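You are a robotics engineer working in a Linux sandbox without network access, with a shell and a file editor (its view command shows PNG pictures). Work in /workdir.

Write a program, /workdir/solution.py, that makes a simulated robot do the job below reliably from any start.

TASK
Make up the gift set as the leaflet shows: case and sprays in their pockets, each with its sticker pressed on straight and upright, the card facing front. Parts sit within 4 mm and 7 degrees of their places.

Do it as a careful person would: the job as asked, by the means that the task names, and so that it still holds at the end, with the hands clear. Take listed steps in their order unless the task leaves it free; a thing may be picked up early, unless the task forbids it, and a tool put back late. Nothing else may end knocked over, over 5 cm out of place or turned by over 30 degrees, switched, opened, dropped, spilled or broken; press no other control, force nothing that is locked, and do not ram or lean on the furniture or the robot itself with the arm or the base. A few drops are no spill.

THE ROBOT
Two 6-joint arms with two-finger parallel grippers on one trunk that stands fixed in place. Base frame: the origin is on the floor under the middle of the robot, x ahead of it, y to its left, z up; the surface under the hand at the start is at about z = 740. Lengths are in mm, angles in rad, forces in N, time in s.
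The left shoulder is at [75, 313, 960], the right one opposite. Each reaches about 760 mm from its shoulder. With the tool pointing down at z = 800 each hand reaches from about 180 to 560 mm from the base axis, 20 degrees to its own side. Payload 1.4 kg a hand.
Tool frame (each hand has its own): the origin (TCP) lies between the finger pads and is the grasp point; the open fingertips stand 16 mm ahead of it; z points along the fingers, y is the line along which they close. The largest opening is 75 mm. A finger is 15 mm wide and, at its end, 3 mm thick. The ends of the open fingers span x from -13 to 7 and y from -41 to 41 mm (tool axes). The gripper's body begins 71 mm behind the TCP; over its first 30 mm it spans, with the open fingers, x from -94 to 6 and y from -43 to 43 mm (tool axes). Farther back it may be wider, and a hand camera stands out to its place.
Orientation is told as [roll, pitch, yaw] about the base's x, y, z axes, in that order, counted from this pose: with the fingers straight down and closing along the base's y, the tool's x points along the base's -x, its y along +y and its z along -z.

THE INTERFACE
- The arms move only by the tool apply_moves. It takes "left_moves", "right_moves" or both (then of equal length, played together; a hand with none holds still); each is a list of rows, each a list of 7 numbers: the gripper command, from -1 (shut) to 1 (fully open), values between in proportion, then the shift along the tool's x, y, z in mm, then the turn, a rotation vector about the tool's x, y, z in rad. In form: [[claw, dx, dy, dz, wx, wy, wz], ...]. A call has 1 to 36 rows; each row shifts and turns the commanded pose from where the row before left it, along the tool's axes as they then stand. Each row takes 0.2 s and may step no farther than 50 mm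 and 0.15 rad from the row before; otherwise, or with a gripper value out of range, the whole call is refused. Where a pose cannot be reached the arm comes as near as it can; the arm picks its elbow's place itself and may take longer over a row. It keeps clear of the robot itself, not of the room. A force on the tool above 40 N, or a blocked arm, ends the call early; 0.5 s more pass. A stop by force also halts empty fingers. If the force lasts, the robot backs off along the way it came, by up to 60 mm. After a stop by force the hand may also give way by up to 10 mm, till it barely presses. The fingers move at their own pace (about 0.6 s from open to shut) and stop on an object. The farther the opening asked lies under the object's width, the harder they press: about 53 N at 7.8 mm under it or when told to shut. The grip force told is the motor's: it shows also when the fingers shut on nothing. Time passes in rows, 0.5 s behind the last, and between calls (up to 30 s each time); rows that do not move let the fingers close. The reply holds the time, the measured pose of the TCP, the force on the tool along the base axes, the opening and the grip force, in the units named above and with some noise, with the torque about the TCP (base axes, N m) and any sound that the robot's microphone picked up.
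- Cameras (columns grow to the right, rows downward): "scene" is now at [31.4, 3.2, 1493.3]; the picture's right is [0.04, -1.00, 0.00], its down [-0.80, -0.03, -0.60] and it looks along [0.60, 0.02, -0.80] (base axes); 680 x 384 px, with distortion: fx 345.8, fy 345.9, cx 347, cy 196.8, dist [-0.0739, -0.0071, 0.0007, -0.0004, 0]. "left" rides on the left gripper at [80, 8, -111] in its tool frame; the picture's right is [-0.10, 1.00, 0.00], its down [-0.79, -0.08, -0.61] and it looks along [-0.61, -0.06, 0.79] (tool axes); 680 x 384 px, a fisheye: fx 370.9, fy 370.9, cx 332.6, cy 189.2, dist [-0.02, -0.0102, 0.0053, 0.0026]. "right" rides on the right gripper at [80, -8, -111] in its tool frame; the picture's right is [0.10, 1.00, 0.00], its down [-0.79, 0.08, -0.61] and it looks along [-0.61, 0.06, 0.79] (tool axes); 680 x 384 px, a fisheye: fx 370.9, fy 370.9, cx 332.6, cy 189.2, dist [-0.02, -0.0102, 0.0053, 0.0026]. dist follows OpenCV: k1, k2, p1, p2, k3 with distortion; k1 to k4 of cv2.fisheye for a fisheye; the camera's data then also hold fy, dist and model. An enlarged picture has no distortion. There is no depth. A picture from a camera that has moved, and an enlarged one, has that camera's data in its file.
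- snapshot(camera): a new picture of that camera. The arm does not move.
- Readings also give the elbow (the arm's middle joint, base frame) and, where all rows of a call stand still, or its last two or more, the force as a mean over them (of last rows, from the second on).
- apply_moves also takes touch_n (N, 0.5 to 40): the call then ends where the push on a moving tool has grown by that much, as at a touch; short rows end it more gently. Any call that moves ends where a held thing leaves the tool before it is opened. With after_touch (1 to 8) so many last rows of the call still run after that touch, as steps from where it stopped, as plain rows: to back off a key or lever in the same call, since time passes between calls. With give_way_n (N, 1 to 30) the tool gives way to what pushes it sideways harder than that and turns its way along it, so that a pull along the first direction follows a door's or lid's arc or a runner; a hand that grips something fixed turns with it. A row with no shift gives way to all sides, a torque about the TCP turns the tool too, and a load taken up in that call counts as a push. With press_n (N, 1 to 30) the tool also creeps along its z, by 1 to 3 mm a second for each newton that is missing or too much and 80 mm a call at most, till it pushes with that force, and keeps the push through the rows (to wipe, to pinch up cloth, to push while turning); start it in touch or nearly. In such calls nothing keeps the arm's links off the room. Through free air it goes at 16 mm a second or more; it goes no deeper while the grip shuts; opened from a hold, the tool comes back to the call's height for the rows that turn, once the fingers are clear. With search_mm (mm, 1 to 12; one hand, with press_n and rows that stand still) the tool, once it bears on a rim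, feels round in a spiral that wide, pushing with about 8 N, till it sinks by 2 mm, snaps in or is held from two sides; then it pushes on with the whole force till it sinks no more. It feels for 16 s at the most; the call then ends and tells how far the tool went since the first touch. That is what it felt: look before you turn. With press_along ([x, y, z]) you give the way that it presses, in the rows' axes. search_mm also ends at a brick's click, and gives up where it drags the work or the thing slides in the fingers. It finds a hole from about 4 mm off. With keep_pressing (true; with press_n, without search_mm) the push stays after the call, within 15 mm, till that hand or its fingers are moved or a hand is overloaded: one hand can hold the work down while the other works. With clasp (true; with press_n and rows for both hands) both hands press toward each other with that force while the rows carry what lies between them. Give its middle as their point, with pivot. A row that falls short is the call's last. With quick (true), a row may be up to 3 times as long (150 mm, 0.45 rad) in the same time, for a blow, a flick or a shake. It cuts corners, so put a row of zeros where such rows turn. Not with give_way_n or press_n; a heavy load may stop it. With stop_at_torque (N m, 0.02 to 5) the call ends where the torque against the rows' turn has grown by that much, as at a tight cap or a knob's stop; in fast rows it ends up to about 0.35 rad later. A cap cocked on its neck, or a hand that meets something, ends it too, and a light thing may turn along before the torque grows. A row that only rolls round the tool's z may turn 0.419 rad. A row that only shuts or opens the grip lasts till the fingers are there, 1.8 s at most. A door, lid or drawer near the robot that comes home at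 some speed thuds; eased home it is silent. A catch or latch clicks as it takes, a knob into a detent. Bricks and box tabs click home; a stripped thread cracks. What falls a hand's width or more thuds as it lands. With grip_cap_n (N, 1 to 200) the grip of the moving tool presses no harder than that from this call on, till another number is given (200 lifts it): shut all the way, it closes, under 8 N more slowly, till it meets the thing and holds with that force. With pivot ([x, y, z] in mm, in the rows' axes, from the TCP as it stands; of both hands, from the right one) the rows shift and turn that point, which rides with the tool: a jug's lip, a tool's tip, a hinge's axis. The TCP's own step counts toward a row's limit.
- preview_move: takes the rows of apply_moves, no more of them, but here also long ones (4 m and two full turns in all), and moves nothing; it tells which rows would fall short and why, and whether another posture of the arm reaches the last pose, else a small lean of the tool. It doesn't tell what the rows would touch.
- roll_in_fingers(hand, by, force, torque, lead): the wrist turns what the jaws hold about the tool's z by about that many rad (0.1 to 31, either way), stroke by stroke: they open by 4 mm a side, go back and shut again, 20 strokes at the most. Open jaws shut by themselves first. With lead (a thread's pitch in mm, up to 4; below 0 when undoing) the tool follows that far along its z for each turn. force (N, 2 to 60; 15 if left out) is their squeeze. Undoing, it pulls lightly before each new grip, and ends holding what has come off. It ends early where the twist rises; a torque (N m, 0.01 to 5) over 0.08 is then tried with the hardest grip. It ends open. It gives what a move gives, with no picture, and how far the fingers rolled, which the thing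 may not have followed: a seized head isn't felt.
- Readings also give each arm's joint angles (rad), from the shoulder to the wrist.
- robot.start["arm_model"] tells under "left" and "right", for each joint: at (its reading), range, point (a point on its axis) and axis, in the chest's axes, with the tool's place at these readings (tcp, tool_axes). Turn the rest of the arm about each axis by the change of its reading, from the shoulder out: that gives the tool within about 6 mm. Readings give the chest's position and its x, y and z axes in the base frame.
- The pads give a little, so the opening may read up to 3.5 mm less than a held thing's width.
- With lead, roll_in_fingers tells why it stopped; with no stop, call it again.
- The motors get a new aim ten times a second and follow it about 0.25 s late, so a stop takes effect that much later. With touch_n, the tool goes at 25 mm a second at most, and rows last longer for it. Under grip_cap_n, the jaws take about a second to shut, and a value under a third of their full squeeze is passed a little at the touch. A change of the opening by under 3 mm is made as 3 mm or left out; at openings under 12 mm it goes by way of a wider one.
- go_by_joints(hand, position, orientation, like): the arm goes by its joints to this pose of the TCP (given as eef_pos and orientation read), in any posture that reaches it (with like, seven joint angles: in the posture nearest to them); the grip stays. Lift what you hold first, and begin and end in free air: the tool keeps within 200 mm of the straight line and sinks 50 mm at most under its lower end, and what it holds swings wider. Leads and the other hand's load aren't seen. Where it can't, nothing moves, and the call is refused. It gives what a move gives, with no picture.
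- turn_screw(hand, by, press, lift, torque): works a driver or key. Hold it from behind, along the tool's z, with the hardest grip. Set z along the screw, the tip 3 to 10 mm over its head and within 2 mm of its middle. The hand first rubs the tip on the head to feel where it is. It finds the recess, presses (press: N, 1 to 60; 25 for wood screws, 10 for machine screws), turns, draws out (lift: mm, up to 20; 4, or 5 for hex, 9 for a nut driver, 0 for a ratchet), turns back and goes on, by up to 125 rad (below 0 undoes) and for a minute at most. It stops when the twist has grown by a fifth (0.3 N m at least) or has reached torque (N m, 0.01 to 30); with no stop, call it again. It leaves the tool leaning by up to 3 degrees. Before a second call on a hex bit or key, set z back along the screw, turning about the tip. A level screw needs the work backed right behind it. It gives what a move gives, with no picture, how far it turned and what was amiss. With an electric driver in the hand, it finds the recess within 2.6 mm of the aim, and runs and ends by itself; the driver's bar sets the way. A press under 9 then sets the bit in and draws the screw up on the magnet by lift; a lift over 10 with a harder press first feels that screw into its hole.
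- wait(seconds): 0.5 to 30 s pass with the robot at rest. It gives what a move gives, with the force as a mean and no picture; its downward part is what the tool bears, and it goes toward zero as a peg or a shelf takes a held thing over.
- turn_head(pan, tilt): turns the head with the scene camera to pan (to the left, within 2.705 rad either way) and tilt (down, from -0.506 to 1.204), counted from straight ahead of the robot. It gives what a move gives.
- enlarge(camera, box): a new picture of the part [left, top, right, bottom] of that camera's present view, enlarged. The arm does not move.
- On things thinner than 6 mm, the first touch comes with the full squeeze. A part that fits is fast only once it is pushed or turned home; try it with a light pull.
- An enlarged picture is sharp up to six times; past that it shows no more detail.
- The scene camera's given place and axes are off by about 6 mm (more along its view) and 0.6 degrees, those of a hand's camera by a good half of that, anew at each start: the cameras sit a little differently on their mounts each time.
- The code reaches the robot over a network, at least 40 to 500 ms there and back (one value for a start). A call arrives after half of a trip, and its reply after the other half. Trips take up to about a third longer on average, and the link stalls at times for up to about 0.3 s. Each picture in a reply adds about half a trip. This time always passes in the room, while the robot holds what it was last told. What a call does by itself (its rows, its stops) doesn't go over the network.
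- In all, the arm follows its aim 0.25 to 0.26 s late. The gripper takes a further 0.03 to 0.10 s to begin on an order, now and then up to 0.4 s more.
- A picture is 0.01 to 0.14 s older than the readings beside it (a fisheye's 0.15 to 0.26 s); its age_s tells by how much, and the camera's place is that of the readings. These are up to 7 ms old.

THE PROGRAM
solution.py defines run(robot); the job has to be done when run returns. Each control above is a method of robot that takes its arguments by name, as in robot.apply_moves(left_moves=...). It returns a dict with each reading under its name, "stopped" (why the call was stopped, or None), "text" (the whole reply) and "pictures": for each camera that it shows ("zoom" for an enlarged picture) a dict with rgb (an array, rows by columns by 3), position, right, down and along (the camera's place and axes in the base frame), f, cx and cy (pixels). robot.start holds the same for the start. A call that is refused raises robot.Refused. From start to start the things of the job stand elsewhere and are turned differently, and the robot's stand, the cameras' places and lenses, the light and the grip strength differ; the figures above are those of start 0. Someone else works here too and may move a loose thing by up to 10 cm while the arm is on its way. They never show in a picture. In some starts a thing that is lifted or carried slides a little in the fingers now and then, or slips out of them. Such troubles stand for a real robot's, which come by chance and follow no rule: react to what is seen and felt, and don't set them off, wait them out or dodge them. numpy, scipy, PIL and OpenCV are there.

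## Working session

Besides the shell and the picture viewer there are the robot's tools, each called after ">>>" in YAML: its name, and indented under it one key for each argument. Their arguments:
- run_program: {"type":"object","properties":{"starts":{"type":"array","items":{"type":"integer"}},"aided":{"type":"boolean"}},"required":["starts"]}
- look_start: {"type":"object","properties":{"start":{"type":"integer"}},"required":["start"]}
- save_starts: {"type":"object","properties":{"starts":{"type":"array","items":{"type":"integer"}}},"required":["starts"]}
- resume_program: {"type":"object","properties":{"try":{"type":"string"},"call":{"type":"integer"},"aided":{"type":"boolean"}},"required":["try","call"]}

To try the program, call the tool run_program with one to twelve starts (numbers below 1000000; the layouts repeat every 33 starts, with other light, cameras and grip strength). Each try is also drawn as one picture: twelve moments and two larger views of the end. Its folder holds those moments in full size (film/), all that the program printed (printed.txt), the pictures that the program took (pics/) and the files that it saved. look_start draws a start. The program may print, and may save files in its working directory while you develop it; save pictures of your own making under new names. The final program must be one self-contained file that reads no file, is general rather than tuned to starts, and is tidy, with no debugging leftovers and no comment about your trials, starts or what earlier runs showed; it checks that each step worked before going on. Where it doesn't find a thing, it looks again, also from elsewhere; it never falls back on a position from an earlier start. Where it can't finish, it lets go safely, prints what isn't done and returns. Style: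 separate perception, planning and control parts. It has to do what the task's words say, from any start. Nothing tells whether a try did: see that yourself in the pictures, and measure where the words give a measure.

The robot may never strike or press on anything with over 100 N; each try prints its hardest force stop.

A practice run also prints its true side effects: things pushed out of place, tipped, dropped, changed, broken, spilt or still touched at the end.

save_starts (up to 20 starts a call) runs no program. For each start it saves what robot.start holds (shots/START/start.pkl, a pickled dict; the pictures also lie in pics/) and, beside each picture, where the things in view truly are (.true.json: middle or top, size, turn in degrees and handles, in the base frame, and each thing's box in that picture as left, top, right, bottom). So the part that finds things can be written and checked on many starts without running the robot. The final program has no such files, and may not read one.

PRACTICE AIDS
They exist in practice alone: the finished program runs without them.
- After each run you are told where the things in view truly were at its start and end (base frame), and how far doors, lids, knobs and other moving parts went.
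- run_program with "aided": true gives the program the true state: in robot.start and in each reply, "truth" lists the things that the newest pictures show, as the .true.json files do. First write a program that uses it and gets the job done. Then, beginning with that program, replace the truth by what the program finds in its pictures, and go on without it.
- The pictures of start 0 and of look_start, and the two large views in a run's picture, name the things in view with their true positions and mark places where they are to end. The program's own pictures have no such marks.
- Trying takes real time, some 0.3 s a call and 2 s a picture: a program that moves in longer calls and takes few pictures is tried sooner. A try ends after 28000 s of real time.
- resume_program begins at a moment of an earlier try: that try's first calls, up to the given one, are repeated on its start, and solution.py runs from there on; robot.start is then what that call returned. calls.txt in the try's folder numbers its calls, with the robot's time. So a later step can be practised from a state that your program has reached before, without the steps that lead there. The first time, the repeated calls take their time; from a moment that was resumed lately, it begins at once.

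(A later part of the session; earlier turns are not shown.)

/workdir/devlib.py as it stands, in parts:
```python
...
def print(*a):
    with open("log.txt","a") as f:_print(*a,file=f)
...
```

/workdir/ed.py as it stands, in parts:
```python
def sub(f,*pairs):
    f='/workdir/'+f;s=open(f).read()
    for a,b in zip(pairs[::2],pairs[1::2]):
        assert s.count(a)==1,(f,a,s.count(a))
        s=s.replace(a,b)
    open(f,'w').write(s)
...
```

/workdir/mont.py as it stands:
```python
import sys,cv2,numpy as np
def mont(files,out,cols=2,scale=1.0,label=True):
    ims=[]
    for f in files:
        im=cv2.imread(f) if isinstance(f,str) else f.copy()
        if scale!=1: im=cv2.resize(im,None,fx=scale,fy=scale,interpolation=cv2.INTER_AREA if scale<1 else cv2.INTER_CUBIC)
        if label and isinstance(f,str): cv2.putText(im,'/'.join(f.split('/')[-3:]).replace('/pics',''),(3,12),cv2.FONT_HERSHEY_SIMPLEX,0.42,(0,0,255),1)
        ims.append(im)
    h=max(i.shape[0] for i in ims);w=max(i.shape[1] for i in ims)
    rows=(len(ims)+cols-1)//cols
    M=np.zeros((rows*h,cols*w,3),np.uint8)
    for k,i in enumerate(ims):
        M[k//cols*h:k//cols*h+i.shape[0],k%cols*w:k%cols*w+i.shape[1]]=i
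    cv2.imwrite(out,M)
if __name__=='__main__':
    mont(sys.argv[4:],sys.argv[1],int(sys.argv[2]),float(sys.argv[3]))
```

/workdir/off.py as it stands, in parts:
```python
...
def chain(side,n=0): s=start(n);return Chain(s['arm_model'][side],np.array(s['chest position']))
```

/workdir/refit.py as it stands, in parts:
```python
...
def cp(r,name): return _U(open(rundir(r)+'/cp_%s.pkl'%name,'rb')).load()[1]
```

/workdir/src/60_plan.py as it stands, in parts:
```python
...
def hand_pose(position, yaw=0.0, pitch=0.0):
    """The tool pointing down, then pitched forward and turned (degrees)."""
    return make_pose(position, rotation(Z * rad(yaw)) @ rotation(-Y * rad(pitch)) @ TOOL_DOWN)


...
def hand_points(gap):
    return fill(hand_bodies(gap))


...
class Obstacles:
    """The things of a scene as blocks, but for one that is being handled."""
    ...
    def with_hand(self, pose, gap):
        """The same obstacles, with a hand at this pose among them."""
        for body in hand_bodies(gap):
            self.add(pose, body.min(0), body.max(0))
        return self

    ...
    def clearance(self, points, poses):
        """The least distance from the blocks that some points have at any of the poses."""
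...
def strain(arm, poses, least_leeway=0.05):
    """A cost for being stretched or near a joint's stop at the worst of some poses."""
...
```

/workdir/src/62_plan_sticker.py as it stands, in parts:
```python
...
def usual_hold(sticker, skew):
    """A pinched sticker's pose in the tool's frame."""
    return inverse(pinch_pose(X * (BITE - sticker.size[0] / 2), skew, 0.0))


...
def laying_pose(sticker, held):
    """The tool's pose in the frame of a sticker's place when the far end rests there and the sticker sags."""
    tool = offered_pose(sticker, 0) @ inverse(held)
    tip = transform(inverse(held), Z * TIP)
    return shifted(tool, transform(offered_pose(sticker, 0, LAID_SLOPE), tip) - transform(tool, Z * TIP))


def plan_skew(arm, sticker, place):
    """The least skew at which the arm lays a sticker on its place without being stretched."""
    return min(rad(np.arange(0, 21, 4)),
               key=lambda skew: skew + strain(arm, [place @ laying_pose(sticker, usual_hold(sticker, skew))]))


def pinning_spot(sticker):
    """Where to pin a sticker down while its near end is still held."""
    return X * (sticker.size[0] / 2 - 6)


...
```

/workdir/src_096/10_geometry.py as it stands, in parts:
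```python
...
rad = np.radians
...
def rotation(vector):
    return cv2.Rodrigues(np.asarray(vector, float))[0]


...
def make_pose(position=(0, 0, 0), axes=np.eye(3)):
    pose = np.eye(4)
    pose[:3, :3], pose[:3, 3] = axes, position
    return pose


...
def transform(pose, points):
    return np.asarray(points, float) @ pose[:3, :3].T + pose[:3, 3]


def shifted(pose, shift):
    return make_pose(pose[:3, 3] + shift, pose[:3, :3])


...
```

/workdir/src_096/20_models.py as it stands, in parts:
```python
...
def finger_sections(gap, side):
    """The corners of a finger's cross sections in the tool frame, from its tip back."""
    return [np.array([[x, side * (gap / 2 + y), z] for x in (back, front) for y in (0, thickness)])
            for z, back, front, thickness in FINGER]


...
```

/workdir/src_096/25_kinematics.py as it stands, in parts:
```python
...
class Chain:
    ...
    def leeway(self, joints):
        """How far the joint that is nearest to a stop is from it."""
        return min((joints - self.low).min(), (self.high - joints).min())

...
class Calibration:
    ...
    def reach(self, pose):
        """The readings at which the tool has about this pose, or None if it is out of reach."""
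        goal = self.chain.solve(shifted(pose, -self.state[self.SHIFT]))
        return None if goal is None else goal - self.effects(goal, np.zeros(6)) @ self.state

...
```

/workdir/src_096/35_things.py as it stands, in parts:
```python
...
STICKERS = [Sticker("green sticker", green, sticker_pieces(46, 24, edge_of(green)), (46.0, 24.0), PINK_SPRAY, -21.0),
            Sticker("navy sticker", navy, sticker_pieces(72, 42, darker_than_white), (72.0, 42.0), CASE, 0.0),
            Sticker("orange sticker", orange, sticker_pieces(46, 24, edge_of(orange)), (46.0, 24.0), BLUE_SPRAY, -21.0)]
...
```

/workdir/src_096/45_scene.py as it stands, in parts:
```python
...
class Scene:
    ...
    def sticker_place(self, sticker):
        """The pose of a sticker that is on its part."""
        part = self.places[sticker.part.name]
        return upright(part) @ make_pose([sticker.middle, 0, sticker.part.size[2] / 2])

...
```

```bash
cd /workdir; cat src/62_plan_sticker.py src/75_sticker.py; sh lg.sh 100 'DRAGGED|TROUBLE|FINAL|CHECKPOINT ora' 230
```

```text
# ---------------------------------------------------------------------------
# Planning: how to peel a sticker, lay it and press it on
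# ---------------------------------------------------------------------------

PINCH_PITCH, LAYING_PITCH, LAID_SLOPE = rad(25), rad(20), rad(11)
BITE = 11.0
PRESSING_FORCE = 9.0


def tip_pose(position, axes):
    """The tool's pose with its fingertips at a position."""
    return make_pose(position, axes) @ make_pose([0, 0, -TIP])


def pinch_pose(position, skew, pitch=PINCH_PITCH):
    """The tool reaching forward and a little down, with one finger above the other, and from the right by a skew."""
    return tip_pose(position, axes_from(rotation(Y * pitch) @ X, -Z) @ rotation(-Y * skew))


def usual_hold(sticker, skew):
    """A pinched sticker's pose in the tool's frame."""
    return inverse(pinch_pose(X * (BITE - sticker.size[0] / 2), skew, 0.0))


def peeling_path(sticker, skew):
    """Tool poses in the sticker's frame that lift it off its liner, from the pinch on."""
    start, free = X * (BITE - sticker.size[0] / 2), sticker.size[0] - BITE
    return [pinch_pose(start + free * np.array([ahead, 0, up]), skew)
            for ahead, up in [(0, 0), (0.03, 0.12), (0.09, 0.3), (0.2, 0.52), (0.37, 0.8), (0.54, 1.15), (0.54, 1.6)]]


def offered_pose(sticker, height, slope=LAYING_PITCH):
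    """A sticker's pose in the frame of its place when it slopes down to its far end, which is at a height."""
    end = X * sticker.size[0] / 2
    return make_pose(end + Z * height, rotation(Y * slope)) @ make_pose(-end)


def laying_pose(sticker, held):
    """The tool's pose in the frame of a sticker's place when the far end rests there and the sticker sags."""
    tool = offered_pose(sticker, 0) @ inverse(held)
    tip = transform(inverse(held), Z * TIP)
    return shifted(tool, transform(offered_pose(sticker, 0, LAID_SLOPE), tip) - transform(tool, Z * TIP))


def plan_skew(arm, sticker, place):
    """The least skew at which the arm lays a sticker on its place without being stretched."""
    return min(rad(np.arange(0, 21, 4)),
               key=lambda skew: skew + strain(arm, [place @ laying_pose(sticker, usual_hold(sticker, skew))]))


def pinning_spot(sticker):
    """Where to pin a sticker down while its near end is still held."""
    return X * (sticker.size[0] / 2 - 6)


def pressing_spots(sticker):
    """Points all over a sticker, from its far end to its near end."""
    length, width = sticker.size
    lanes = [-3.5, 3.5] if width < 30 else [-14, 0, 14]
    places = np.linspace(length / 2 - 3, 3 - length / 2, int(length * len(lanes) / 7))
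    return np.array([[x, lanes[i % len(lanes)], 0] for i, x in enumerate(places)])


def plan_press(arm, points, obstacles):
    """The most upright way for the shut fingers to press on some points.
    Returns its lean and the tool's pose when they touch the origin."""
    tips = np.vstack([finger_sections(0, side)[0] for side in (-1, 1)])
    body = hand_points(0)[hand_points(0)[:, 2] < -10]
    for lean in (0, 10, 20, 27, 34, 41, 48, 55):
        for yaw, roll in [(90, 0), (75, 0), (75, 20), (90, 25), (50, 20), (25, 0)]:
            axes = hand_pose(np.zeros(3), -yaw * arm.sign, lean)[:3, :3] @ rotation(Z * rad(roll) * arm.sign)
            corners = tips @ axes.T
            tool = make_pose(-corners[corners[:, 2] < corners[:, 2].min() + 0.5].mean(0), axes)
            poses = [shifted(tool, point) for point in points]
            if strain(arm, poses + [shifted(poses[0], Z * 25)]) < 0.8 and obstacles.clearance(body, poses) > 8:
                return lean, tool
    return np.inf, None
class StickerStep:
    """Peels a sticker and lays it on its part with the right hand, pins it with the left, and presses it on."""

    def __init__(self, workplace, sticker):
        self.workplace, self.sticker, self.scene = workplace, sticker, workplace.scene
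        self.arm, self.helper = workplace.right, workplace.left
        self.aim = f"the {sticker.name} on the {sticker.part.name}"
        self.length = sticker.size[0]
        self.held = self.goal = self.skew = self.pin = None

    def do(self):
        attempt(self.fetch, self.workplace.draw_back, 4)
        attempt(self.line_up, self.lift, 3)
        attempt(self.release, self.unpin, 2)
        attempt(self.press, self.workplace.draw_back, 2)
        self.workplace.survey()
        if not self.is_done():
            raise Trouble(f"the {self.sticker.name} is not straight on the {self.sticker.part.name}")

    def is_done(self):
        if not self.scene.confirm_seated(self.sticker.part):
            return False
        corners = transform(self.scene.sticker_place(self.sticker), self.sticker.pieces[0].corners)
        off = self.scene.fit_laid_sticker(self.sticker, [self.workplace.head.look(corners, 20)])
        return off is not None and norm(off[:2]) < 4 and abs(off[5]) < rad(7)

    def give_up(self):
        if self.held is not None:
            self.arm.grip(12)
        self.workplace.draw_back()

    def fetch(self):
        """Peels the sticker, unless it is in the fingers already, and brings it to its part."""
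        self.workplace.survey()
        self.plan()
        search = partial(self.scene.search_sticker, self.sticker)
        if self.held is None:
            self.workplace.search(search, self.sticker.name, [(30, -260), (30, -360)])
        if self.held is None or search(self.workplace.head):
            self.peel()
        self.bring()

    def plan(self):
        """Finds the sticker's place on its part, and how the hands can lay and pin it there."""
        part = self.sticker.part
        if not self.scene.confirm_seated(part):
            raise Trouble(f"the {part.name} is not in its pocket")
        self.goal = self.scene.sticker_place(self.sticker)
        self.skew = plan_skew(self.arm, self.sticker, self.goal)
        laying = self.goal @ laying_pose(self.sticker, usual_hold(self.sticker, self.skew))
        obstacles = Obstacles(self.scene, part).with_hand(laying, 10)
        self.pin = plan_press(self.helper, [self.pinning_spot()], obstacles)[1]
        if self.pin is None:
            raise Trouble(f"the left hand does not reach the {part.name}")

    def hovering(self, height):
        """The tool's pose with the sticker's far end so high above its place."""
        return self.goal @ offered_pose(self.sticker, height) @ inverse(self.held)

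    def pinning_spot(self):
        return transform(self.goal, pinning_spot(self.sticker))

    def peel(self):
        """Pinches the end that stands out over the peel block, and lifts the sticker off."""
        place, camera = self.scene.places[self.sticker.name], self.workplace.cameras[self.arm]
        path = [place @ pose for pose in peeling_path(self.sticker, self.skew)]
        self.workplace.travel(self.arm, shifted(path[0], [-45, 0, 25]))
        self.arm.grip(20)
        for pose in (shifted(path[0], [-22, 0, 2]), shifted(path[0], [-8, 0, 0]), path[0]):
            view = camera.look(transform(place, self.sticker.pieces[0].corners), 15)
            if not camera.fit_landmark(view, self.sticker.pieces, place):
                raise Trouble(f"the {self.sticker.name} is no longer where it was")
            self.arm.move(pose, 7.0)
        self.arm.settle(path[0], (1.5, 1.5, 1.5), 4)
        self.arm.grip(0)
        tip = transform(inverse(place) @ self.arm.pose, Z * TIP)
        self.held = inverse(pinch_pose([*tip[:2], 0], self.skew, 0.0))
        self.arm.move(path[-1], 4.0, by_way_of=path[1:-1])

    def bring(self):
        """Holds the sticker above its place, with the left hand's camera on it."""
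        load = transform(self.held, self.sticker.pieces[0].corners)
        self.workplace.travel(self.arm, self.hovering(30), load=load, speed=20.0)
        sighted = self.workplace.sight_box(self.arm)
        self.workplace.travel(self.helper, shifted(self.pin, self.pinning_spot() - X * 12) @ make_pose([-8, 0, -80]))
        self.helper.grip(0)
        if not (self.workplace.sight_box(self.helper) or sighted):
            raise Trouble("the gift box is no longer where it was")
        self.look_at_load()

    def views(self, pose):
        """Pictures of the sticker by the head and by the left hand."""
        cameras = [self.workplace.head, self.workplace.cameras[self.helper]]
        return [self.workplace.look(camera, transform(pose, self.sticker.pieces[0].corners)) for camera in cameras]

    def fit(self, views, pose, hinge):
        """The sticker's pose in some pictures. It may slope otherwise about a hinge."""
        for spread in (1.0, 3.0):
            freedom = [*freedom_of((2 * spread, 2 * spread, 1), (1, 0, 3 * spread), pose[:3, :3]),
                       turn_about(pose[:3, 1] * rad(3 * spread), hinge, pose[:3, 3])]
            fit = fit_outline(views, self.sticker.pieces, pose, freedom, 1.0)
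            if trusted(fit, 0.5):
                return fit.pose
        raise Trouble(f"the {self.sticker.name} is not seen in the fingers")

    def look_at_load(self):
        """Finds how the sticker stands in the fingers."""
        pose = self.arm.pose @ self.held
        self.held = inverse(self.arm.pose) @ self.fit(self.views(pose), pose, transform(self.arm.pose, Z * TIP))

    def misalignment(self):
        """By how much the resting sticker is off its place. Its part may have shifted under the touch."""
        resting = offered_pose(self.sticker, 0, LAID_SLOPE)
        views = self.views(self.goal @ resting)
        found = self.fit(views, self.goal @ resting, transform(self.goal, X * self.length / 2))
        views[0].hide(transform(found, 1.08 * self.sticker.pieces[0].corners))
        self.scene.refit_seated(self.sticker.part, views[0])
        self.goal = self.scene.sticker_place(self.sticker)
        return difference(found, self.goal @ resting) * [1, 1, 0, 0, 0, 1]

    def line_up(self):
        """Rests the sticker's far end on its part, and slides it right there."""
        for height in (12, 4):
            self.arm.move(self.hovering(height), 6.0)
            self.look_at_load()
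        aim = self.goal @ laying_pose(self.sticker, self.held)
        self.arm.move(aim, 3.0)
        for tolerance in (1.0, 1.2, 1.4, 1.7, 2.0, 2.5):
            self.arm.settle(aim, (0.7, 0.7, 1.5), 4)
            off = self.misalignment()
            if norm(off[:2]) < tolerance and abs(off[5]) < rad(2 * tolerance):
                return
            here = make_pose([*self.arm.pose[:2, 3], aim[2, 3]], self.arm.pose[:3, :3])
            aim = displaced(shifted(here, -off[:3]), -turn_about(off[3:], self.goal[:3, 3], here[:3, 3]))
        raise Trouble(f"the {self.sticker.name} does not come to its place")

    def lift(self):
        self.arm.move(shifted(self.arm.pose, Z * 15), 3.0)

    def dab(self, arm, tool, point):
        """Presses on a point, and stays there. Returns whether the fingers met it."""
        height = max(arm.pose[2, 3], tool[2, 3] + point[2] + 7)
        way = [make_pose([*pose[:2, 3], height], tool[:3, :3]) for pose in (arm.pose, shifted(tool, point))]
        arm.push(shifted(tool, point - Z), -Z * PRESSING_FORCE, way)
        return arm.miss(shifted(tool, point), (8.0, 8.0, 9.0), 4.0) < 1

    def release(self):
        """Pins the sticker's far end down and draws the right fingers off it."""
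        spot = self.pinning_spot()
        self.helper.move(shifted(self.pin, spot + Z * 12), 10.0)
        self.helper.settle(shifted(self.pin, spot + Z * 12), (2.0, 2.0, 4.0), 3)
        self.dab(self.helper, self.pin, spot)
        self.arm.grip(6)
        tip = transform(inverse(self.goal) @ self.arm.pose, Z * TIP)
        self.arm.move(self.goal @ pinch_pose(tip + [-30, 0, 2], self.skew), 3.0)
        clear = self.goal @ pinch_pose(tip + [-42, -45, 12], self.skew)
        self.arm.move(self.scene.box @ pinch_pose([-80, -230, 100], 0.0, rad(45)), 20.0, by_way_of=[clear])
        self.held = None
        self.unpin()

    def unpin(self):
        self.helper.move(shifted(self.helper.pose, Z * 25), 7.0)

    def press(self):
        """Presses the sticker on all over, with the hand that can do it more upright."""
        spots = transform(self.goal, pressing_spots(self.sticker))
        plans = {arm: plan_press(arm, spots[[0, 1, -2, -1]], Obstacles(self.scene, self.sticker.part))
                 for arm in (self.helper, self.arm)}
        arm = min(plans, key=lambda arm: plans[arm][0])
        tool = plans[arm][1]
        if tool is None:
            raise Trouble(f"no hand reaches all over the {self.sticker.name}")
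        self.workplace.rest(arm.partner)
        self.workplace.travel(arm, shifted(tool, spots[0] + Z * 45))
        self.workplace.sight_box(arm)
        arm.grip(0)
        arm.move(shifted(tool, spots[0] + Z * 8))
        missed = sum(not (self.dab(arm, tool, spot) or self.dab(arm, tool, spot)) for spot in spots)
        arm.move(shifted(arm.pose, Z * 30), 8.0)
        if missed > 1:
            raise Trouble(f"the {self.sticker.name} is not pressed on all over")
20164:[55 75s] TROUBLE the left arm was stopped: stopped in row 4 (left hand): the arm was blocked (hand on something outside); the commanded pose is now the measured one
20164:[63 90s] DRAGGED (-102.0, {'name': 'navy sticker', 'centre': [557.0, -362.0, 814.0], 'size': [42.0, 72.0, 0.0], 'yaw': -90.0, 'tilt': 0, 'foot_top_z': [814.0, 815.0]}) {'name': 'gift box', 'centre': [501.0, -98.0, 760.0], 's
20164:[170 259s] TROUBLE the left arm was stopped: stopped in row 3 (left hand): the held thing left the tool; the commanded pose is now the measured one
20164:[392 732s] CHECKPOINT orange_st call 392
20164:[394 732s] TROUBLE the left hand does not reach the blue spray
20164:[396 732s] TROUBLE the left hand does not reach the blue spray
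20164:[398 732s] TROUBLE the left hand does not reach the blue spray
20164:[400 732s] TROUBLE the left hand does not reach the blue spray
20164:[467 850s] FINAL mask [-1 0 0] y0 t0 | nav [0 1 0] y0 t0 | blue [1 0 0] y0 t0 | ora [77 -122 20] y0 t0 | pink [0 -0 0] y0 t0 | gre [0 0 0] y-1 t0 | card [-1 0 0] y0 t2
20168:[59 72s] DRAGGED (-85.0, {'name': 'navy sticker', 'centre': [556.0, -345.0, 814.0], 'size': [42.0, 72.0, 0.0], 'yaw': -90.0, 'tilt': 0, 'foot_top_z': [814.0, 815.0]}) {'name': 'gift box', 'centre': [501.0, -81.0, 760.0], 'si
20168:[408 654s] CHECKPOINT orange_st call 408
20168:[563 890s] FINAL mask [-1 -1 0] y0 t0 | nav [-2 -2 0] y0 t0 | blue [0 -0 0] y0 t0 | ora [0 -1 0] y1 t0 | pink [-1 0 0] y0 t0 | gre [-1 0 0] y0 t0 | card [1 -1 0] y0 t0
20169:[62 81s] DRAGGED (-87.0, {'name': 'navy sticker', 'centre': [557.0, -347.0, 814.0], 'size': [42.0, 72.0, 0.0], 'yaw': -90.0, 'tilt': 0, 'foot_top_z': [814.0, 815.0]}) {'name': 'gift box', 'centre': [501.0, -82.0, 760.0], 'si
20169:[399 657s] CHECKPOINT orange_st call 399
20169:[401 657s] TROUBLE the left hand does not reach the blue spray
20169:[403 657s] TROUBLE the left hand does not reach the blue spray
20169:[405 657s] TROUBLE the left hand does not reach the blue spray
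20169:[407 657s] TROUBLE the left hand does not reach the blue spray
20169:[486 782s] FINAL mask [-1 -1 0] y0 t0 | nav [-1 0 0] y0 t0 | blue [1 -0 0] y0 t0 | ora [76 -122 20] y0 t0 | pink [-1 -0 0] y0 t0 | gre [-2 0 0] y0 t0 | card [0 0 0] y0 t0
20179:[62 75s] DRAGGED (-88.0, {'name': 'navy sticker', 'centre': [557.0, -348.0, 814.0], 'size': [42.0, 72.0, 0.0], 'yaw': -90.0, 'tilt': 0, 'foot_top_z': [814.0, 815.0]}) {'name': 'gift box', 'centre': [501.0, -84.0, 760.0], 'si
20179:[411 634s] CHECKPOINT orange_st call 411
20179:[556 854s] FINAL mask [-1 0 0] y0 t0 | nav [-2 1 0] y1 t0 | blue [-1 -0 0] y0 t0 | ora [-1 -1 0] y1 t0 | pink [0 0 0] y0 t0 | gre [-1 1 0] y0 t0 | card [-2 0 0] y0 t2
```

```bash
cd /workdir && sed -n 1,40p refit.py; cat reach.py | head -60
```

```text
# refit.py: re-runs saved fits with the present source
import sys,glob,pickle,re
import numpy as np
for f in sorted(glob.glob('/workdir/src/*.py')): exec(open(f).read())
np.set_printoptions(precision=1,suppress=True,linewidth=200)
def rundir(r): return sorted(glob.glob(f'/workdir/runs/{r}*'))[0]
def lview(run,n,pose=None,hid=None):
    d=pickle.load(open(f'{run}/v{n:03d}.pkl','rb'));d['rgb']=cv2.imread(f'{run}/v{n:03d}.png')[...,::-1]
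    v=View(d,d['pose'] if pose is None else pose,d['gains']);v.raw=np.ascontiguousarray(d['rgb'][...,::-1]);v.truth=d['truth'];v.n=n;v.hidden=hid or [];return v
def lfit(run,k):
    d=pickle.load(open(f'{run}/f{k:03d}.pkl','rb'));d['V']=[lview(run,*v) for v in d['views']];return d
def fits(run,pat):
    return [int(m.group(1)) for m in (re.search(r' fit (\d+) (%s) '%pat,l) for l in open(run+'/log.txt')) if m]
def tp(v,name):
    t=[x for k,x in v.truth.items() if name in k]
    if not t: return None
    t=t[0];return flat_pose(t['centre'],rad(t['yaw']+90))@make_pose([0,7.5*('spray' in t['name']),0])
def tw(e): return '%s %s'%(e[:3].round(1),np.degrees(e[3:]).round(1))
from mont import mont
def hitsim(v,pieces,pose,sp=2.,floor=-np.inf):
    im=v.raw.copy()
    for pc,(P,N) in zip(pieces,outline_samples(v,pieces,pose,sp)):
        s=v.shows(v.project(P))&(P[:,2]>floor)
        if not s.any(): continue
        P,N=P[s],N[s];N=N*v.grain(P);U=v.project(P);o,st=edge_candidates(v,U,N,4,pc.test,3)
        for u,n,oo,ss in zip(U,N,o,st):
            h=(ss*np.exp(-.5*oo**2)).max()
            cv2.circle(im,tuple(int(x) for x in u*8),14,(0,255,0) if h>.25 else (0,0,255) if ss.max()<.25 else (255,0,255),-1,cv2.LINE_AA,3)
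    return im
class _U(pickle.Unpickler):
    def persistent_load(s,i): return None if i=='robot' else (PARTS+STICKERS)[int(i[2:])] if i[0]=='T' else globals()[i[2:]]
    def find_class(s,m,n): return globals()[n] if n in globals() and not m.startswith(('numpy','scipy','builtins','copyreg')) else super().find_class(m,n)
def cp(r,name): return _U(open(rundir(r)+'/cp_%s.pkl'%name,'rb')).load()[1]
import sys,copy
from refit import *
from multiprocessing import Pool
def shift_scene(W,s):
    sc=W.scene;d=Y*(5+s-round((sc.box[1,3]-5)/50)*50-5)
    sc.box=shifted(sc.box,d);sc.card=shifted(sc.card,d)
    for k in sc.places: sc.places[k]=shifted(sc.places[k],d)
def el(arm,poses):
    js=[arm.calibration.reach(p) for p in poses]
    return 'X' if any(j is None for j in js) else '%.2f/%.2f'%(min(j[2] for j in js),min(arm.chain.leeway(j) for j in js))
def route(W,arm,goal,**k):
    try:
        plan_route(arm,goal,Obstacles(W.scene).with_hand(arm.partner.pose,arm.partner.gap));arm.joints=arm.calibration.reach(goal);return ''
    except Trouble: return '!'
def one(a):
    r,s=a;W=cp(r,'yellow');shift_scene(W,s);sc=W.scene;o=[]
    for arm in (W.left,W.right):
        j=arm.joints
        o.append(arm.side[0]+':'+' '.join(el(arm,[p])+route(W,arm,p) for p in sighting_poses(sc,arm)));arm.joints=j
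    o.append('w:'+' '.join(el(W.right,[watching_pose(sc,y)]) for y in (0,-82)))
    for part in PARTS:
        ob=Obstacles(sc,part);c=[(grasp_cost(W.left,ob,sc.pocket(part)@g,part.size[1]+12)+k,i) for i,(g,k) in enumerate(grasps(part))]
        b=min(c);o.append('%s %.1f#%d'%(part.name[:4],b[0],b[1]));sc.places[part.name]=sc.pocket(part)
    for st in STICKERS:
        goal=sc.sticker_place(st);sk=plan_skew(W.right,st,goal);held=usual_hold(st,sk);lay=goal@laying_pose(st,held)
        path=[sc.places[st.name]@p for p in peeling_path(st,sk)]
        pin=plan_press(W.left,[pinning_spot(st)+goal[:3,3]],Obstacles(sc,st.part).with_hand(lay,10))
        spots=transform(goal,pressing_spots(st))
        pr=[plan_press(arm,spots[[0,1,-2,-1]],Obstacles(sc,st.part))[0] for arm in (W.left,W.right)]
        o.append('%s peel %s lay %s pin %s press %s'%(st.name[:3]+'%.0f'%np.degrees(sk),el(W.right,path+[shifted(path[0],[-45,0,25])]),el(W.right,[lay,shifted(lay,Z*30)]),pin[0],pr))
    o.append('away '+el(W.right,[sc.box @ pinch_pose([-80, -230, 100], 0.0,rad(45))]))
    try:
        g=plan_regrip(W.left,sc);o.append('slant %s'%(plan_slant(W.left,sc,g.grasp),))
    except Trouble as e: o.append(str(e))
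    try: o.append('tilt %d'%plan_tilt(W.left,sc.card,0))
    except Trouble as e: o.append(str(e))
    return '%s s=%d '%(r[4:],s)+' | '.join(o).replace('0.','.')
if __name__=='__main__':
    runs=[d.split('/')[-1] for d in sorted(glob.glob('runs/091_*'))][:int(sys.argv[1])]
    with Pool(4) as P:
        for l in P.map(one,[(r,int(s)) for s in sys.argv[2:] for r in runs]): print(l)
```

```bash
cd /workdir && cat > t43.py <<'E'
from refit import *
from multiprocessing import Pool
def one(r):
    W=cp(r,'orange_st');sc=W.scene
    d=Y*(-95-sc.box[1,3]);sc.box=shifted(sc.box,d)
    for k in sc.places: sc.places[k]=shifted(sc.places[k],d)
    st=STICKERS[2];goal=sc.sticker_place(st);sk=plan_skew(W.right,st,goal);lay=goal@laying_pose(st,usual_hold(st,sk))
    ob=Obstacles(sc,st.part).with_hand(lay,10);pt=transform(goal,pinning_spot(st));arm=W.left
    tips = np.vstack([finger_sections(0, side)[0] for side in (-1, 1)]);body = hand_points(0)[hand_points(0)[:, 2] < -10]
    out=[]
    for lean in (27,34,41,48,55,62):
        for yaw in (90,75,60,45):
            for roll in (0,20,40,60,90):
                axes = hand_pose(np.zeros(3), -yaw * arm.sign, lean)[:3, :3] @ rotation(Z * rad(roll) * arm.sign)
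                corners = tips @ axes.T
                tool = make_pose(-corners[corners[:, 2] < corners[:, 2].min() + 0.5].mean(0), axes)
                p=shifted(tool,pt);s=strain(arm,[p,shifted(p,Z*25)])
                if s<1.5:
                    j=arm.calibration.reach(p);c=ob.clearance(body,[p])
                    if c>5: out.append('%d/%d/%d s%.1f e%.2f l%.2f c%.0f'%(lean,yaw,roll,s,j[2],arm.chain.leeway(j),c))
    return r+' '+str(W.left.calibration.state[24:])+'\n  '+' | '.join(out)
with Pool(4) as P:
    for l in P.map(one,['100_start20164','100_start20169','100_start20168']): print(l)
E
python3 t43.py
```

```text
100_start20164 [ 7.7 16.6  0.1]
  48/90/40 s0.1 e0.94 l0.59 c6
100_start20169 [-36.   -1.4   0.3]
  48/90/40 s0.4 e0.83 l0.48 c7
100_start20168 [5.9 9.8 0.1]
  41/90/40 s0.5 e0.80 l0.45 c12 | 41/75/0 s1.4 e0.66 l0.31 c13 | 48/90/40 s0.0 e1.05 l0.70 c7
```

```bash
cd /workdir && sed -i 's/for lean in (27,34,41,48,55,62)/for lean in (41,45,48,52,55)/; s/for yaw in (90,75,60,45)/for yaw in (105,97,90,82)/; s/for roll in (0,20,40,60,90)/for roll in (25,35,45,55,65,80)/; s/if s<1.5/if s<1.0/' t43.py && python3 t43.py
```

```text
100_start20164 [ 7.7 16.6  0.1]
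  41/82/45 s0.4 e0.83 l0.48 c6 | 45/90/35 s0.7 e0.77 l0.42 c10 | 45/90/45 s0.2 e0.87 l0.52 c7 | 48/97/45 s0.4 e0.82 l0.47 c10 | 48/90/25 s0.5 e0.80 l0.45 c5 | 48/90/35 s0.2 e0.89 l0.54 c8 | 52/105/55 s0.8 e0.78 l0.18 c5 | 52/97/35 s0.3 e0.85 l0.50 c7 | 52/97/45 s0.1 e0.95 l0.54 c6 | 55/105/45 s0.6 e0.76 l0.38 c10 | 55/97/35 s0.1 e0.94 l0.59 c5
100_start20169 [-36.   -1.4   0.3]
  41/82/45 s0.9 e0.73 l0.38 c7 | 45/90/45 s0.7 e0.76 l0.41 c8 | 48/90/35 s0.6 e0.77 l0.42 c8 | 48/90/45 s0.2 e0.88 l0.53 c5 | 52/97/45 s0.4 e0.82 l0.40 c6 | 55/97/35 s0.4 e0.81 l0.46 c8
100_start20168 [5.9 9.8 0.1]
  41/90/35 s0.8 e0.74 l0.39 c14 | 41/90/45 s0.3 e0.85 l0.50 c10 | 41/82/25 s0.6 e0.78 l0.43 c6 | 41/82/35 s0.3 e0.87 l0.52 c8 | 41/82/45 s0.1 e0.96 l0.61 c6 | 45/97/35 s0.8 e0.75 l0.40 c16 | 45/97/45 s0.3 e0.86 l0.48 c11 | 45/90/25 s0.4 e0.82 l0.47 c11 | 45/90/35 s0.1 e0.91 l0.56 c10 | 45/90/45 s0.0 e0.99 l0.62 c7 | 48/105/45 s1.0 e0.71 l0.32 c13 | 48/97/25 s0.7 e0.76 l0.41 c5 | 48/97/35 s0.3 e0.86 l0.51 c13 | 48/97/45 s0.1 e0.95 l0.50 c10 | 48/90/35 s0.0 e1.01 l0.66 c8 | 52/105/35 s0.9 e0.72 l0.37 c18 | 52/105/45 s0.4 e0.83 l0.34 c12 | 52/105/55 s0.7 e0.92 l0.16 c6 | 52/97/35 s0.0 e0.98 l0.63 c7 | 52/97/45 s0.0 e1.06 l0.52 c6 | 55/105/25 s1.0 e0.70 l0.35 c9 | 55/105/35 s0.4 e0.81 l0.46 c14 | 55/105/45 s0.1 e0.90 l0.36 c10 | 55/97/35 s0.0 e1.05 l0.70 c6
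```

```bash
cd /workdir && python3 - <<'E'
from ed import sub
sub('src/62_plan_sticker.py','''def plan_press(arm, points, obstacles):''','''def pressing_ways():
    """Lean, yaw and roll (degrees) for the pressing fingers, most upright first, and the room to keep (mm)."""
    turns = [(90, 0), (75, 0), (75, 20), (90, 25), (50, 20), (25, 0)]
    upright_ways = [(lean, yaw, roll, 8) for lean in (0, 10, 20, 27, 34, 41) for yaw, roll in turns]
    return upright_ways + [(45, 90, 35, 5), (48, 90, 38, 5), (52, 97, 45, 5)]


def plan_press(arm, points, obstacles):''',
'''    for lean in (0, 10, 20, 27, 34, 41, 48, 55):
        for yaw, roll in [(90, 0), (75, 0), (75, 20), (90, 25), (50, 20), (25, 0)]:
            axes = hand_pose(np.zeros(3), -yaw * arm.sign, lean)[:3, :3] @ rotation(Z * rad(roll) * arm.sign)
            corners = tips @ axes.T
            tool = make_pose(-corners[corners[:, 2] < corners[:, 2].min() + 0.5].mean(0), axes)
            poses = [shifted(tool, point) for point in points]
            if strain(arm, poses + [shifted(poses[0], Z * 25)]) < 0.8 and obstacles.clearance(body, poses) > 8:
                return lean, tool
''','''    for lean, yaw, roll, room in pressing_ways():
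        axes = hand_pose(np.zeros(3), -yaw * arm.sign, lean)[:3, :3] @ rotation(Z * rad(roll) * arm.sign)
        corners = tips @ axes.T
        tool = make_pose(-corners[corners[:, 2] < corners[:, 2].min() + 0.5].mean(0), axes)
        poses = [shifted(tool, point) for point in points]
        if strain(arm, poses + [shifted(poses[0], Z * 25)]) < 0.8 and obstacles.clearance(body, poses) > room:
            return lean, tool
''')
E
cat src/78_card.py src/64_plan_card.py; sed -n 60,200p dev.py | cut -c1-220 | tail -50
```

```text
class CardStep:
    """Takes the card out of its stand with the left hand, changes the grip, and sets it into the slot of the box."""

    def __init__(self, workplace):
        self.workplace, self.scene, self.arm = workplace, workplace.scene, workplace.left
        self.camera = workplace.cameras[self.arm]
        self.onlookers = [workplace.head, workplace.cameras[workplace.right]]
        self.aim = "the card in its slot"
        self.regrip = self.place = self.held = None
        self.reserve = self.tilt = self.foot = self.slant = 0

    def do(self):
        attempt(self.fetch, self.withdraw, 4)
        attempt(self.change_grip, self.lift, 2)
        attempt(self.insert, self.lift, 8)
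        grasp = inverse(self.held)
        self.let_go()
        self.scene.card = self.scene.slot()
        self.straighten(grasp)
        self.workplace.rest(self.arm)
        if not self.is_done():
            raise Trouble("the card does not sit in its slot")

    def is_done(self):
        with suppress(Trouble):
            return abs(self.lean([self.workplace.head])) < CARD_LEAN
        return False

    def give_up(self):
        if self.held is None:
            self.withdraw()
            return
        for action in (self.lift, self.stand, self.let_go):
            with suppress(Trouble):
                action()

    def fetch(self):
        """Gets the card out of its stand and into the fingers, with a firmer push each time it stays in."""
        self.workplace.survey()
        self.workplace.search(self.scene.search_card, "card", [(30, 290), (30, 200)])
        self.regrip = plan_regrip(self.arm, self.scene)
        self.workplace.watch_from_side(self.arm.partner)
        self.approach()
        for push in (1.5, 1.8, 2.1, 2.5):
            self.draw_out(push)
            if self.is_out() and self.reach_down():
                return self.take_up()
        raise Trouble("the card does not come out of its stand")

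    def is_out(self):
        """Looks how far behind the slot of its stand the card's foot is."""
        view = self.workplace.look(self.workplace.head, transform(self.scene.card, CARD_PIECES[0].corners), 25)
        self.foot = self.scene.card_foot(view)
        return self.foot > 1.5

    def fork_pose(self, shift=(0, 0, 0)):
        return shifted(upright(self.place) @ fork_grasp(self.tilt), shift)

    def open_wide(self):
        self.arm.grip(fork_opening(self.tilt) + 24)

    def approach(self):
        """Brings the open fingers over the card's upper edge."""
        self.place = self.scene.card
        self.tilt = plan_tilt(self.arm, self.place, self.reserve)
        self.workplace.travel(self.arm, self.fork_pose(ABOVE_CARD))
        self.open_wide()
        self.refit()
        self.tilt = plan_tilt(self.arm, self.place, self.reserve)
        self.arm.move(self.fork_pose(AT_CARD_TOP), 6.0)
        self.refit()

    def withdraw(self):
        """Takes the fingers off the card the way they came, and keeps more reach in reserve for the next time."""
        self.held = None
        self.reserve += 7
        self.open_wide()
        if self.place is not None and self.arm.miss(self.fork_pose(), (60, 60, 60), 30) < 1:
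            self.arm.move(self.fork_pose(ABOVE_CARD), 6.0, by_way_of=[self.fork_pose(AT_CARD_TOP)])

    def refit(self):
        view = self.workplace.look(self.camera, transform(self.place, CARD_TOP), 30)
        self.place = self.scene.refit_card(view, self.place)

    def draw_out(self, push):
        """The stand is too far away to hold the fingers square to the card, and a squeeze would jam it
        in there. So they stay a little open, and a light push forward (N) wedges the card between them.
        As it comes free, it steps onto the top of its stand and stays upright between the fingers."""
        self.open_wide()
        self.arm.move(self.fork_pose(), 6.0)
        self.arm.settle(self.fork_pose(), (2.0, 5.0, 2.5), 4)
        if self.arm.miss(self.fork_pose(), (4.0, 8.0, 9.0), 3.0) > 1:
            raise Trouble("the fingers do not get around the card")
        self.arm.grip(fork_opening(self.tilt), 10.0)
        lead = self.arm.lead_for(X * push, self.arm.joints, transform(self.place, Z * 8))
        with suppress(Trouble):
            self.arm.move(self.fork_pose(), 4.0, lead)
            self.arm.move(self.fork_pose(Z * CARD_LIFT), 10.0, lead)

    def reach_down(self):
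        """Takes the card deeper between the fingers. Returns whether it has stayed out of its stand."""
        on_top = upright(self.place) @ make_pose([self.foot, 0, BAR_TOP_Z - BAR_FLOOR_Z])
        self.arm.grip(fork_opening(self.tilt, DEEP_BITE) + 5)
        with suppress(Trouble):
            self.arm.move(on_top @ fork_grasp(self.tilt, DEEP_BITE), 4.0)
        return self.is_out()

    def take_up(self):
        """Pinches the card. That swings its foot off the back of the stand, so it comes to hang lower."""
        self.pinch()
        self.held, self.scene.card = inverse(shifted(card_grasp(), Z * 40)), None
        attempt(self.present, self.lift, 3)

    def present(self):
        """Lifts the card off its stand and holds it upright before the head's camera."""
        if self.arm.miss(self.fork_pose(), (60, 60, 60), 30) < 1:
            self.workplace.back_off(self.arm, 65, 6.0)
        self.carry(shifted(self.regrip.stopover, Z * 25) @ inverse(self.held))
        self.look_at_load([self.workplace.head], 3.0, range(0, 61, 15))

    def pinch(self):
        """Shuts the fingers lightly, so that the card can settle between them, and then firmly."""
        with suppress(Trouble):
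            self.arm.grip(0, 12.0)
        if self.arm.gap > 6:
            raise Trouble("the fingers do not close on the card")
        self.arm.grip(0)

    def look_at_load(self, cameras, doubt=1.0, rises=(0,)):
        """Finds how the card hangs in the fingers. It may be higher than expected by any of some rises."""
        guesses = [self.arm.pose @ self.held @ make_pose(Z * rise) for rise in rises]
        pose, tip = guesses[0], transform(self.arm.pose, Z * TIP)
        corners = np.vstack([transform(guess, CARD_PIECES[0].corners) for guess in guesses])
        views = [self.workplace.look(camera, corners, 20) for camera in cameras]
        for spread, least_support in [(doubt, 0.85), (3 * doubt, 0.6)]:
            across = 1.8 * spread if len(views) > 1 else 2.5
            freedom = [*freedom_of((across, 2 * spread, 2 * spread), (0, 0, min(spread, 2)), pose[:3, :3]),
                       turn_about(pose[:3, 0] * rad(spread), tip, pose[:3, 3]),
                       turn_about(pose[:3, 1] * rad(min(spread, 2)), tip, pose[:3, 3])]
            fit = max((fit_outline(views, CARD_PIECES, guess, freedom) for guess in guesses), key=attrgetter("support"))
            if trusted(fit, least_support):
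                self.held = inverse(self.arm.pose) @ fit.pose
                return
        raise Trouble("the card is not seen in the fingers")

    def carry(self, tool):
        self.workplace.travel(self.arm, tool, load=transform(self.held, card_points()), speed=15.0)

    def stand(self):
        """Stands the card on its lower edge at the stopover."""
        tool = self.regrip.stopover @ inverse(self.held)
        self.carry(shifted(tool, Z * 30))
        self.arm.move(tool, 5.0)

    def change_grip(self):
        """Lets the standing card loose between the fingers, and slides them to where they hold it for its slot."""
        self.stand()
        self.arm.grip(13)
        tool = self.regrip.stopover @ self.regrip.grasp
        rise = CARD_HEIGHT - CARD_BITE - transform(inverse(self.held), Z * TIP)[2]
        self.arm.move(tool, 6.0, by_way_of=[shifted(self.arm.pose, Z * rise)])
        self.pinch()
        self.held = inverse(self.arm.pose) @ self.regrip.stopover
        self.arm.move(shifted(tool, Z * 40), 8.0)
        self.look_at_load([self.workplace.head], 3.0)

    def tool_for(self, height):
        """The tool's pose with the card's lower edge so high above the top of the box."""
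        return entering_card(self.scene, self.slant, height) @ inverse(self.held)

    def choose_slant(self):
        self.slant = plan_slant(self.arm, self.scene, inverse(self.held))[1]

    def insert(self):
        """Lowers the card into its slot under the eyes of the head and the right hand."""
        card = transform(self.arm.pose @ self.held, CARD_PIECES[0].corners)
        if not (self.workplace.sight_box(self.workplace.right, card) or self.scene.find_box()):
            raise Trouble("the gift box is no longer where it was")
        self.choose_slant()
        self.carry(self.tool_for(30))
        self.look_at_load(self.onlookers)
        self.choose_slant()
        for height in (14, 6):
            self.arm.move(self.tool_for(height), 5.0)
            self.look_at_load(self.onlookers)
        self.arm.settle(self.tool_for(4), (1.0, 1.0, 2.0), 6)
        for depth in (10, min(SLOT_DEPTH, SLOT_PLAY / rad(self.slant + 0.1))):
            self.arm.move(self.tool_for(-depth - 2), 2.5)
            if self.arm.pose[2, 3] - self.tool_for(-depth)[2, 3] > 5:
                raise Trouble("the card does not go into its slot")

    def lift(self):
        self.arm.move(shifted(self.arm.pose, [-8, 0, 30]), 3.0, by_way_of=[shifted(self.arm.pose, [-1.5, 0, 15])])

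    def let_go(self):
        self.arm.grip(44)
        self.held = None
        self.arm.move(shifted(self.arm.pose, [-5, 0, CARD_BITE + 8]), 6.0)

    def lean(self, cameras):
        corners = transform(self.scene.slot(), CARD_PIECES[0].corners)
        lean = self.scene.card_lean([self.workplace.look(camera, corners, 20) for camera in cameras])
        if lean is None:
            raise Trouble("the card is not seen in its slot")
        return lean

    def straighten(self, grasp):
        """The card has so much play in its slot that it may lean too far. Then a finger eases it upright."""
        for _ in range(4):
            lean = self.lean(self.onlookers)
            if abs(lean) < CARD_LEAN - 1:
                return
            tool, way = nudging_pose(self.scene, lean, self.slant, grasp), -np.sign(lean)
            self.arm.move(tool, 5.0)
            self.arm.grip(22)
            for _ in range(8):
                tool[0, 3] = self.arm.pose[0, 3] + way * (1.0 + 1.5 * abs(lean))
                self.arm.move(tool, 1.5)
                lean = self.lean(self.onlookers)
                if way * lean > -0.3:
                    break
            self.arm.grip(44)
            self.arm.move(shifted(tool, [-8, 0, 32]), 6.0)
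# ---------------------------------------------------------------------------
# Planning: how to get the card out of its stand and into the box
# ---------------------------------------------------------------------------

CARD_BITE, DEEP_BITE = 55.0, 72.0
CARD_LIFT = 24.0
# The way in to the standing card, as shifts from the grasp.
ABOVE_CARD, AT_CARD_TOP = (-25.0, 0.0, CARD_BITE + 20), (-8.0, 0.0, CARD_BITE - 10)

Regrip = namedtuple("Regrip", "stopover grasp")
Regrip.__doc__ = """The pose in which the card is stood for a change of grip, and the grasp it then gets."""


def card_grasp(lean=0.0, y=0.0):
    """The tool's pose in the card's frame when it pinches the card from above, leaning to the left."""
    return tip_pose([0, y, CARD_HEIGHT - CARD_BITE], axes_from(rotation(-X * rad(lean)) @ -Z, -X))


def fork_opening(tilt, bite=CARD_BITE):
    return CARD_THICKNESS + bite * np.sin(rad(tilt))


def fork_grasp(tilt, bite=CARD_BITE):
    """The tool's pose in the card's frame when it is tilted and partly open, so that the near
    finger's tip touches the card's face and the far finger its upper edge."""
    axes = rotation(-Y * rad(tilt)) @ card_grasp()[:3, :3]
    return tip_pose(Z * (CARD_HEIGHT - bite) - axes[:, 1] * fork_opening(tilt, bite) / 2, axes)


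def entering_card(scene, slant, height):
    """The card's pose on the way into its slot, leaning towards the robot by a slant (degrees),
    with its lower edge at a height above the box."""
    middle = Z * SLOT_DEPTH / 2
    return scene.slot() @ make_pose(middle, rotation(-Y * rad(slant))) @ make_pose(middle + Z * height)


def nudging_pose(scene, lean, slant, grasp):
    """The tool's pose with its fingers around the top of the card that leans in its slot (degrees).
    They are slanted more than in the grasp, which leaves the arm some reach."""
    tips = make_pose([2 + 95 * np.tan(rad(lean)), 0, CARD_HEIGHT - 22], rotation(-Y * rad(slant + 12)))
    return scene.slot() @ tips @ shifted(grasp, -Z * (CARD_HEIGHT - CARD_BITE))


def card_points():
    return fill([CARD_PIECES[0].corners])


def plan_stopover(arm, scene, grasp):
    """A free place within easy reach on which to stand the card."""
    obstacles = Obstacles(scene)
    for x in (-20, -55, 15, -150):
        for y in (270, 235, 305):
            spot = transform(scene.box, [x, y, 0])
            pose = flat_pose([*spot[:2], scene.ground(spot)], yaw_of(scene.box))
            tools = [pose @ card_grasp(), pose @ grasp]
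            room = min(obstacles.clearance(card_points(), [shifted(pose, Z * 13)]),
                       obstacles.clearance(hand_points(10), tools))
            if room > 12 and strain(arm, [shifted(tool, Z * 40) for tool in tools]) < 0.5:
                return pose
    raise Trouble("there is no room to change the grip on the card")


def plan_slant(arm, scene, grasp, least_leeway=-0.03):
    """The cost of taking the card into its slot in a grasp, and the slant that keeps the arm from being stretched."""
    def cost(slant):
        tools = [entering_card(scene, slant, height) @ grasp for height in (28, -SLOT_DEPTH)]
        return (slant / 6) ** 2 + strain(arm, tools, least_leeway)

    return min((cost(slant), slant) for slant in range(9))


def plan_regrip(arm, scene):
    """The most upright grasp in which the card reaches its slot, and where to change to it.
    A grasp nearer to the card's left edge keeps the wrist off its stop."""
    for y, leeway in [(45, 0.09), (57, 0.07), (67, -0.03)]:
        cost, lean = min((lean / 30 + plan_slant(arm, scene, shifted(card_grasp(lean, y), X * 4), leeway)[0], lean)
                         for lean in range(37, 56, 3))
        if np.isfinite(cost):
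            return Regrip(plan_stopover(arm, scene, card_grasp(lean, y)), card_grasp(lean, y))
    raise Trouble("the card's slot is out of reach")


def plan_tilt(arm, card, reserve):
    """The least tilt of the tool (degrees) that reaches the standing card with some mm in reserve."""
    raised = shifted(upright(card), [reserve, 0, CARD_LIFT + 6])
    cost, tilt = min((tilt / 8 + strain(arm, [raised @ fork_grasp(tilt)]), tilt) for tilt in range(14, 32))
    if not np.isfinite(cost):
        raise Trouble("the card is out of reach")
    return tilt
_key=lambda s:s.part.name.split()[0]+(' mask' if s.part is CASE else ' pocket')
trace(PartStep,'refit',lambda s,r:vs(s,_key(s),s.place))
trace(PartStep,'look_at_load',lambda s,r:vs(s,_key(s),s.arm.pose@s.held)+' held '+fmt(s.held))
trace(PartStep,'approach',lambda s,r:fmt(r.grasp)+' goal '+fmt(r.goal))
for n in('put','let_go','recover'): trace(PartStep,n)
def vsk(s,pose): return vs(s,s.sticker.name,pose)+' part '+vs(s,s.sticker.part.name.split()[0]+(' mask' if s.sticker.part is CASE else ' pocket'),s.scene.places[s.sticker.part.name]).split('|')[0]
trace(StickerStep,'fit',lambda s,r:vsk(s,r)+' goal '+fmt(inverse(s.scene.box)@s.goal))
_fls=Scene.fit_laid_sticker
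def _fls2(s,st,views):
    r=_fls(s,st,views);T,tilt=tpose(st.name);P=tpose(st.part.name.split()[0]+(' mask' if st.part is CASE else ' pocket'))[0]
    log('   LAID',st.name,'off',r is not None and tw(r),'TRUE off',(inverse(P)@T)[:3,3].round(1)-[st.middle,0,st.part.size[2]/2],'yaw %.0f tilt'%np.degrees(yaw_of(inverse(P)@T)),tilt);return r
Scene.fit_laid_sticker=_fls2
for n in('plan','peel','bring','line_up','release','press'): trace(StickerStep,n)
_play=Arm.play
def _play2(s,path,extra=0.0):
    j0=s.joints;_play(s,path,extra);e=difference(s.read_pose,s.chain.pose(path[-1]))
    if norm(e[:3])>20 or norm(e[3:])>.06:
        log('SHORT',s.side,tw(e),'from',j0,'to',path[-1],'got',s.joints,'rows',len(path))
Arm.play=_play2
_send=Arm.send
def _send2(s,commands,**o):
    _send(s,commands,**o);r=Dev.robot.last
    with open('stiff.pkl','ab') as f: pickle.dump((s.side,s.command,s.joints,r[s.side+'_ft_force'],r[s.side+'_ft_torque'],sys._getframe(3).f_code.co_name),f)
Arm.send=_send2

def tcard(s):
    t=[v for k,v in Dev.robot.truth.items() if 'card' in k]
    return 'CARD true %s yaw %s tilt %s'%(t[0]['centre'],t[0]['yaw']+90,t[0]['tilt']) if t else ''
def bcard(s,P): 
    off=s.scene.box[:3,3]-[500,round((s.scene.box[1,3]-8)/50)*50+5,772]
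    return ' bel %s %s'%((transform(P,Z*61)-off).round(1),fmt(P).split('rpy')[1])
trace(CardStep,'look_at_load',lambda s,r:tcard(s)+bcard(s,s.arm.pose@s.held)+' slant %d el %.2f'%(s.slant,s.arm.joints[2])+' tip in card '+str(transform(inverse(s.held),Z*TIP).round(1)))
for n in('approach','draw_out','reach_down','take_up','change_grip','insert','lift','let_go'): trace(CardStep,n)
_cr=Scene.card_foot
def _cr2(s,v): r=_cr(s,v);log('RAISED',r,tcard(s));return r
Scene.card_foot=_cr2
_pc=plan_tilt
def plan_tilt(a,c,r):
    p=_pc(a,c,r);log('PLAN tilt',p);return p
_dab=StickerStep.dab
def _dab2(s,arm,tool,point):
    r=_dab(s,arm,tool,point)
    with open('dabs.txt','a') as f: print(Dev.calls,s.sticker.name[:4],arm.side[0],r,tw(difference(arm.pose,shifted(tool,point))),'F',arm.force,'j',arm.joints,file=f)
    return r
StickerStep.dab=_dab2
_note=Arm.note
def _note2(s,r): _note(s,r);s.force=np.array(r[s.side+'_ft_force'])
Arm.note=_note2
trace(CardStep,'lean',lambda s,r:'%.1f %s box %s gap %s x %.1f el %.2f'%(r,tcard(s),tpose('gift box')[0][0,3],s.arm.gap,(inverse(s.scene.slot())@s.arm.pose)[0,3],s.arm.joints[2]))
trace(StickerStep,'misalignment',lambda s,r:tw(r))
```

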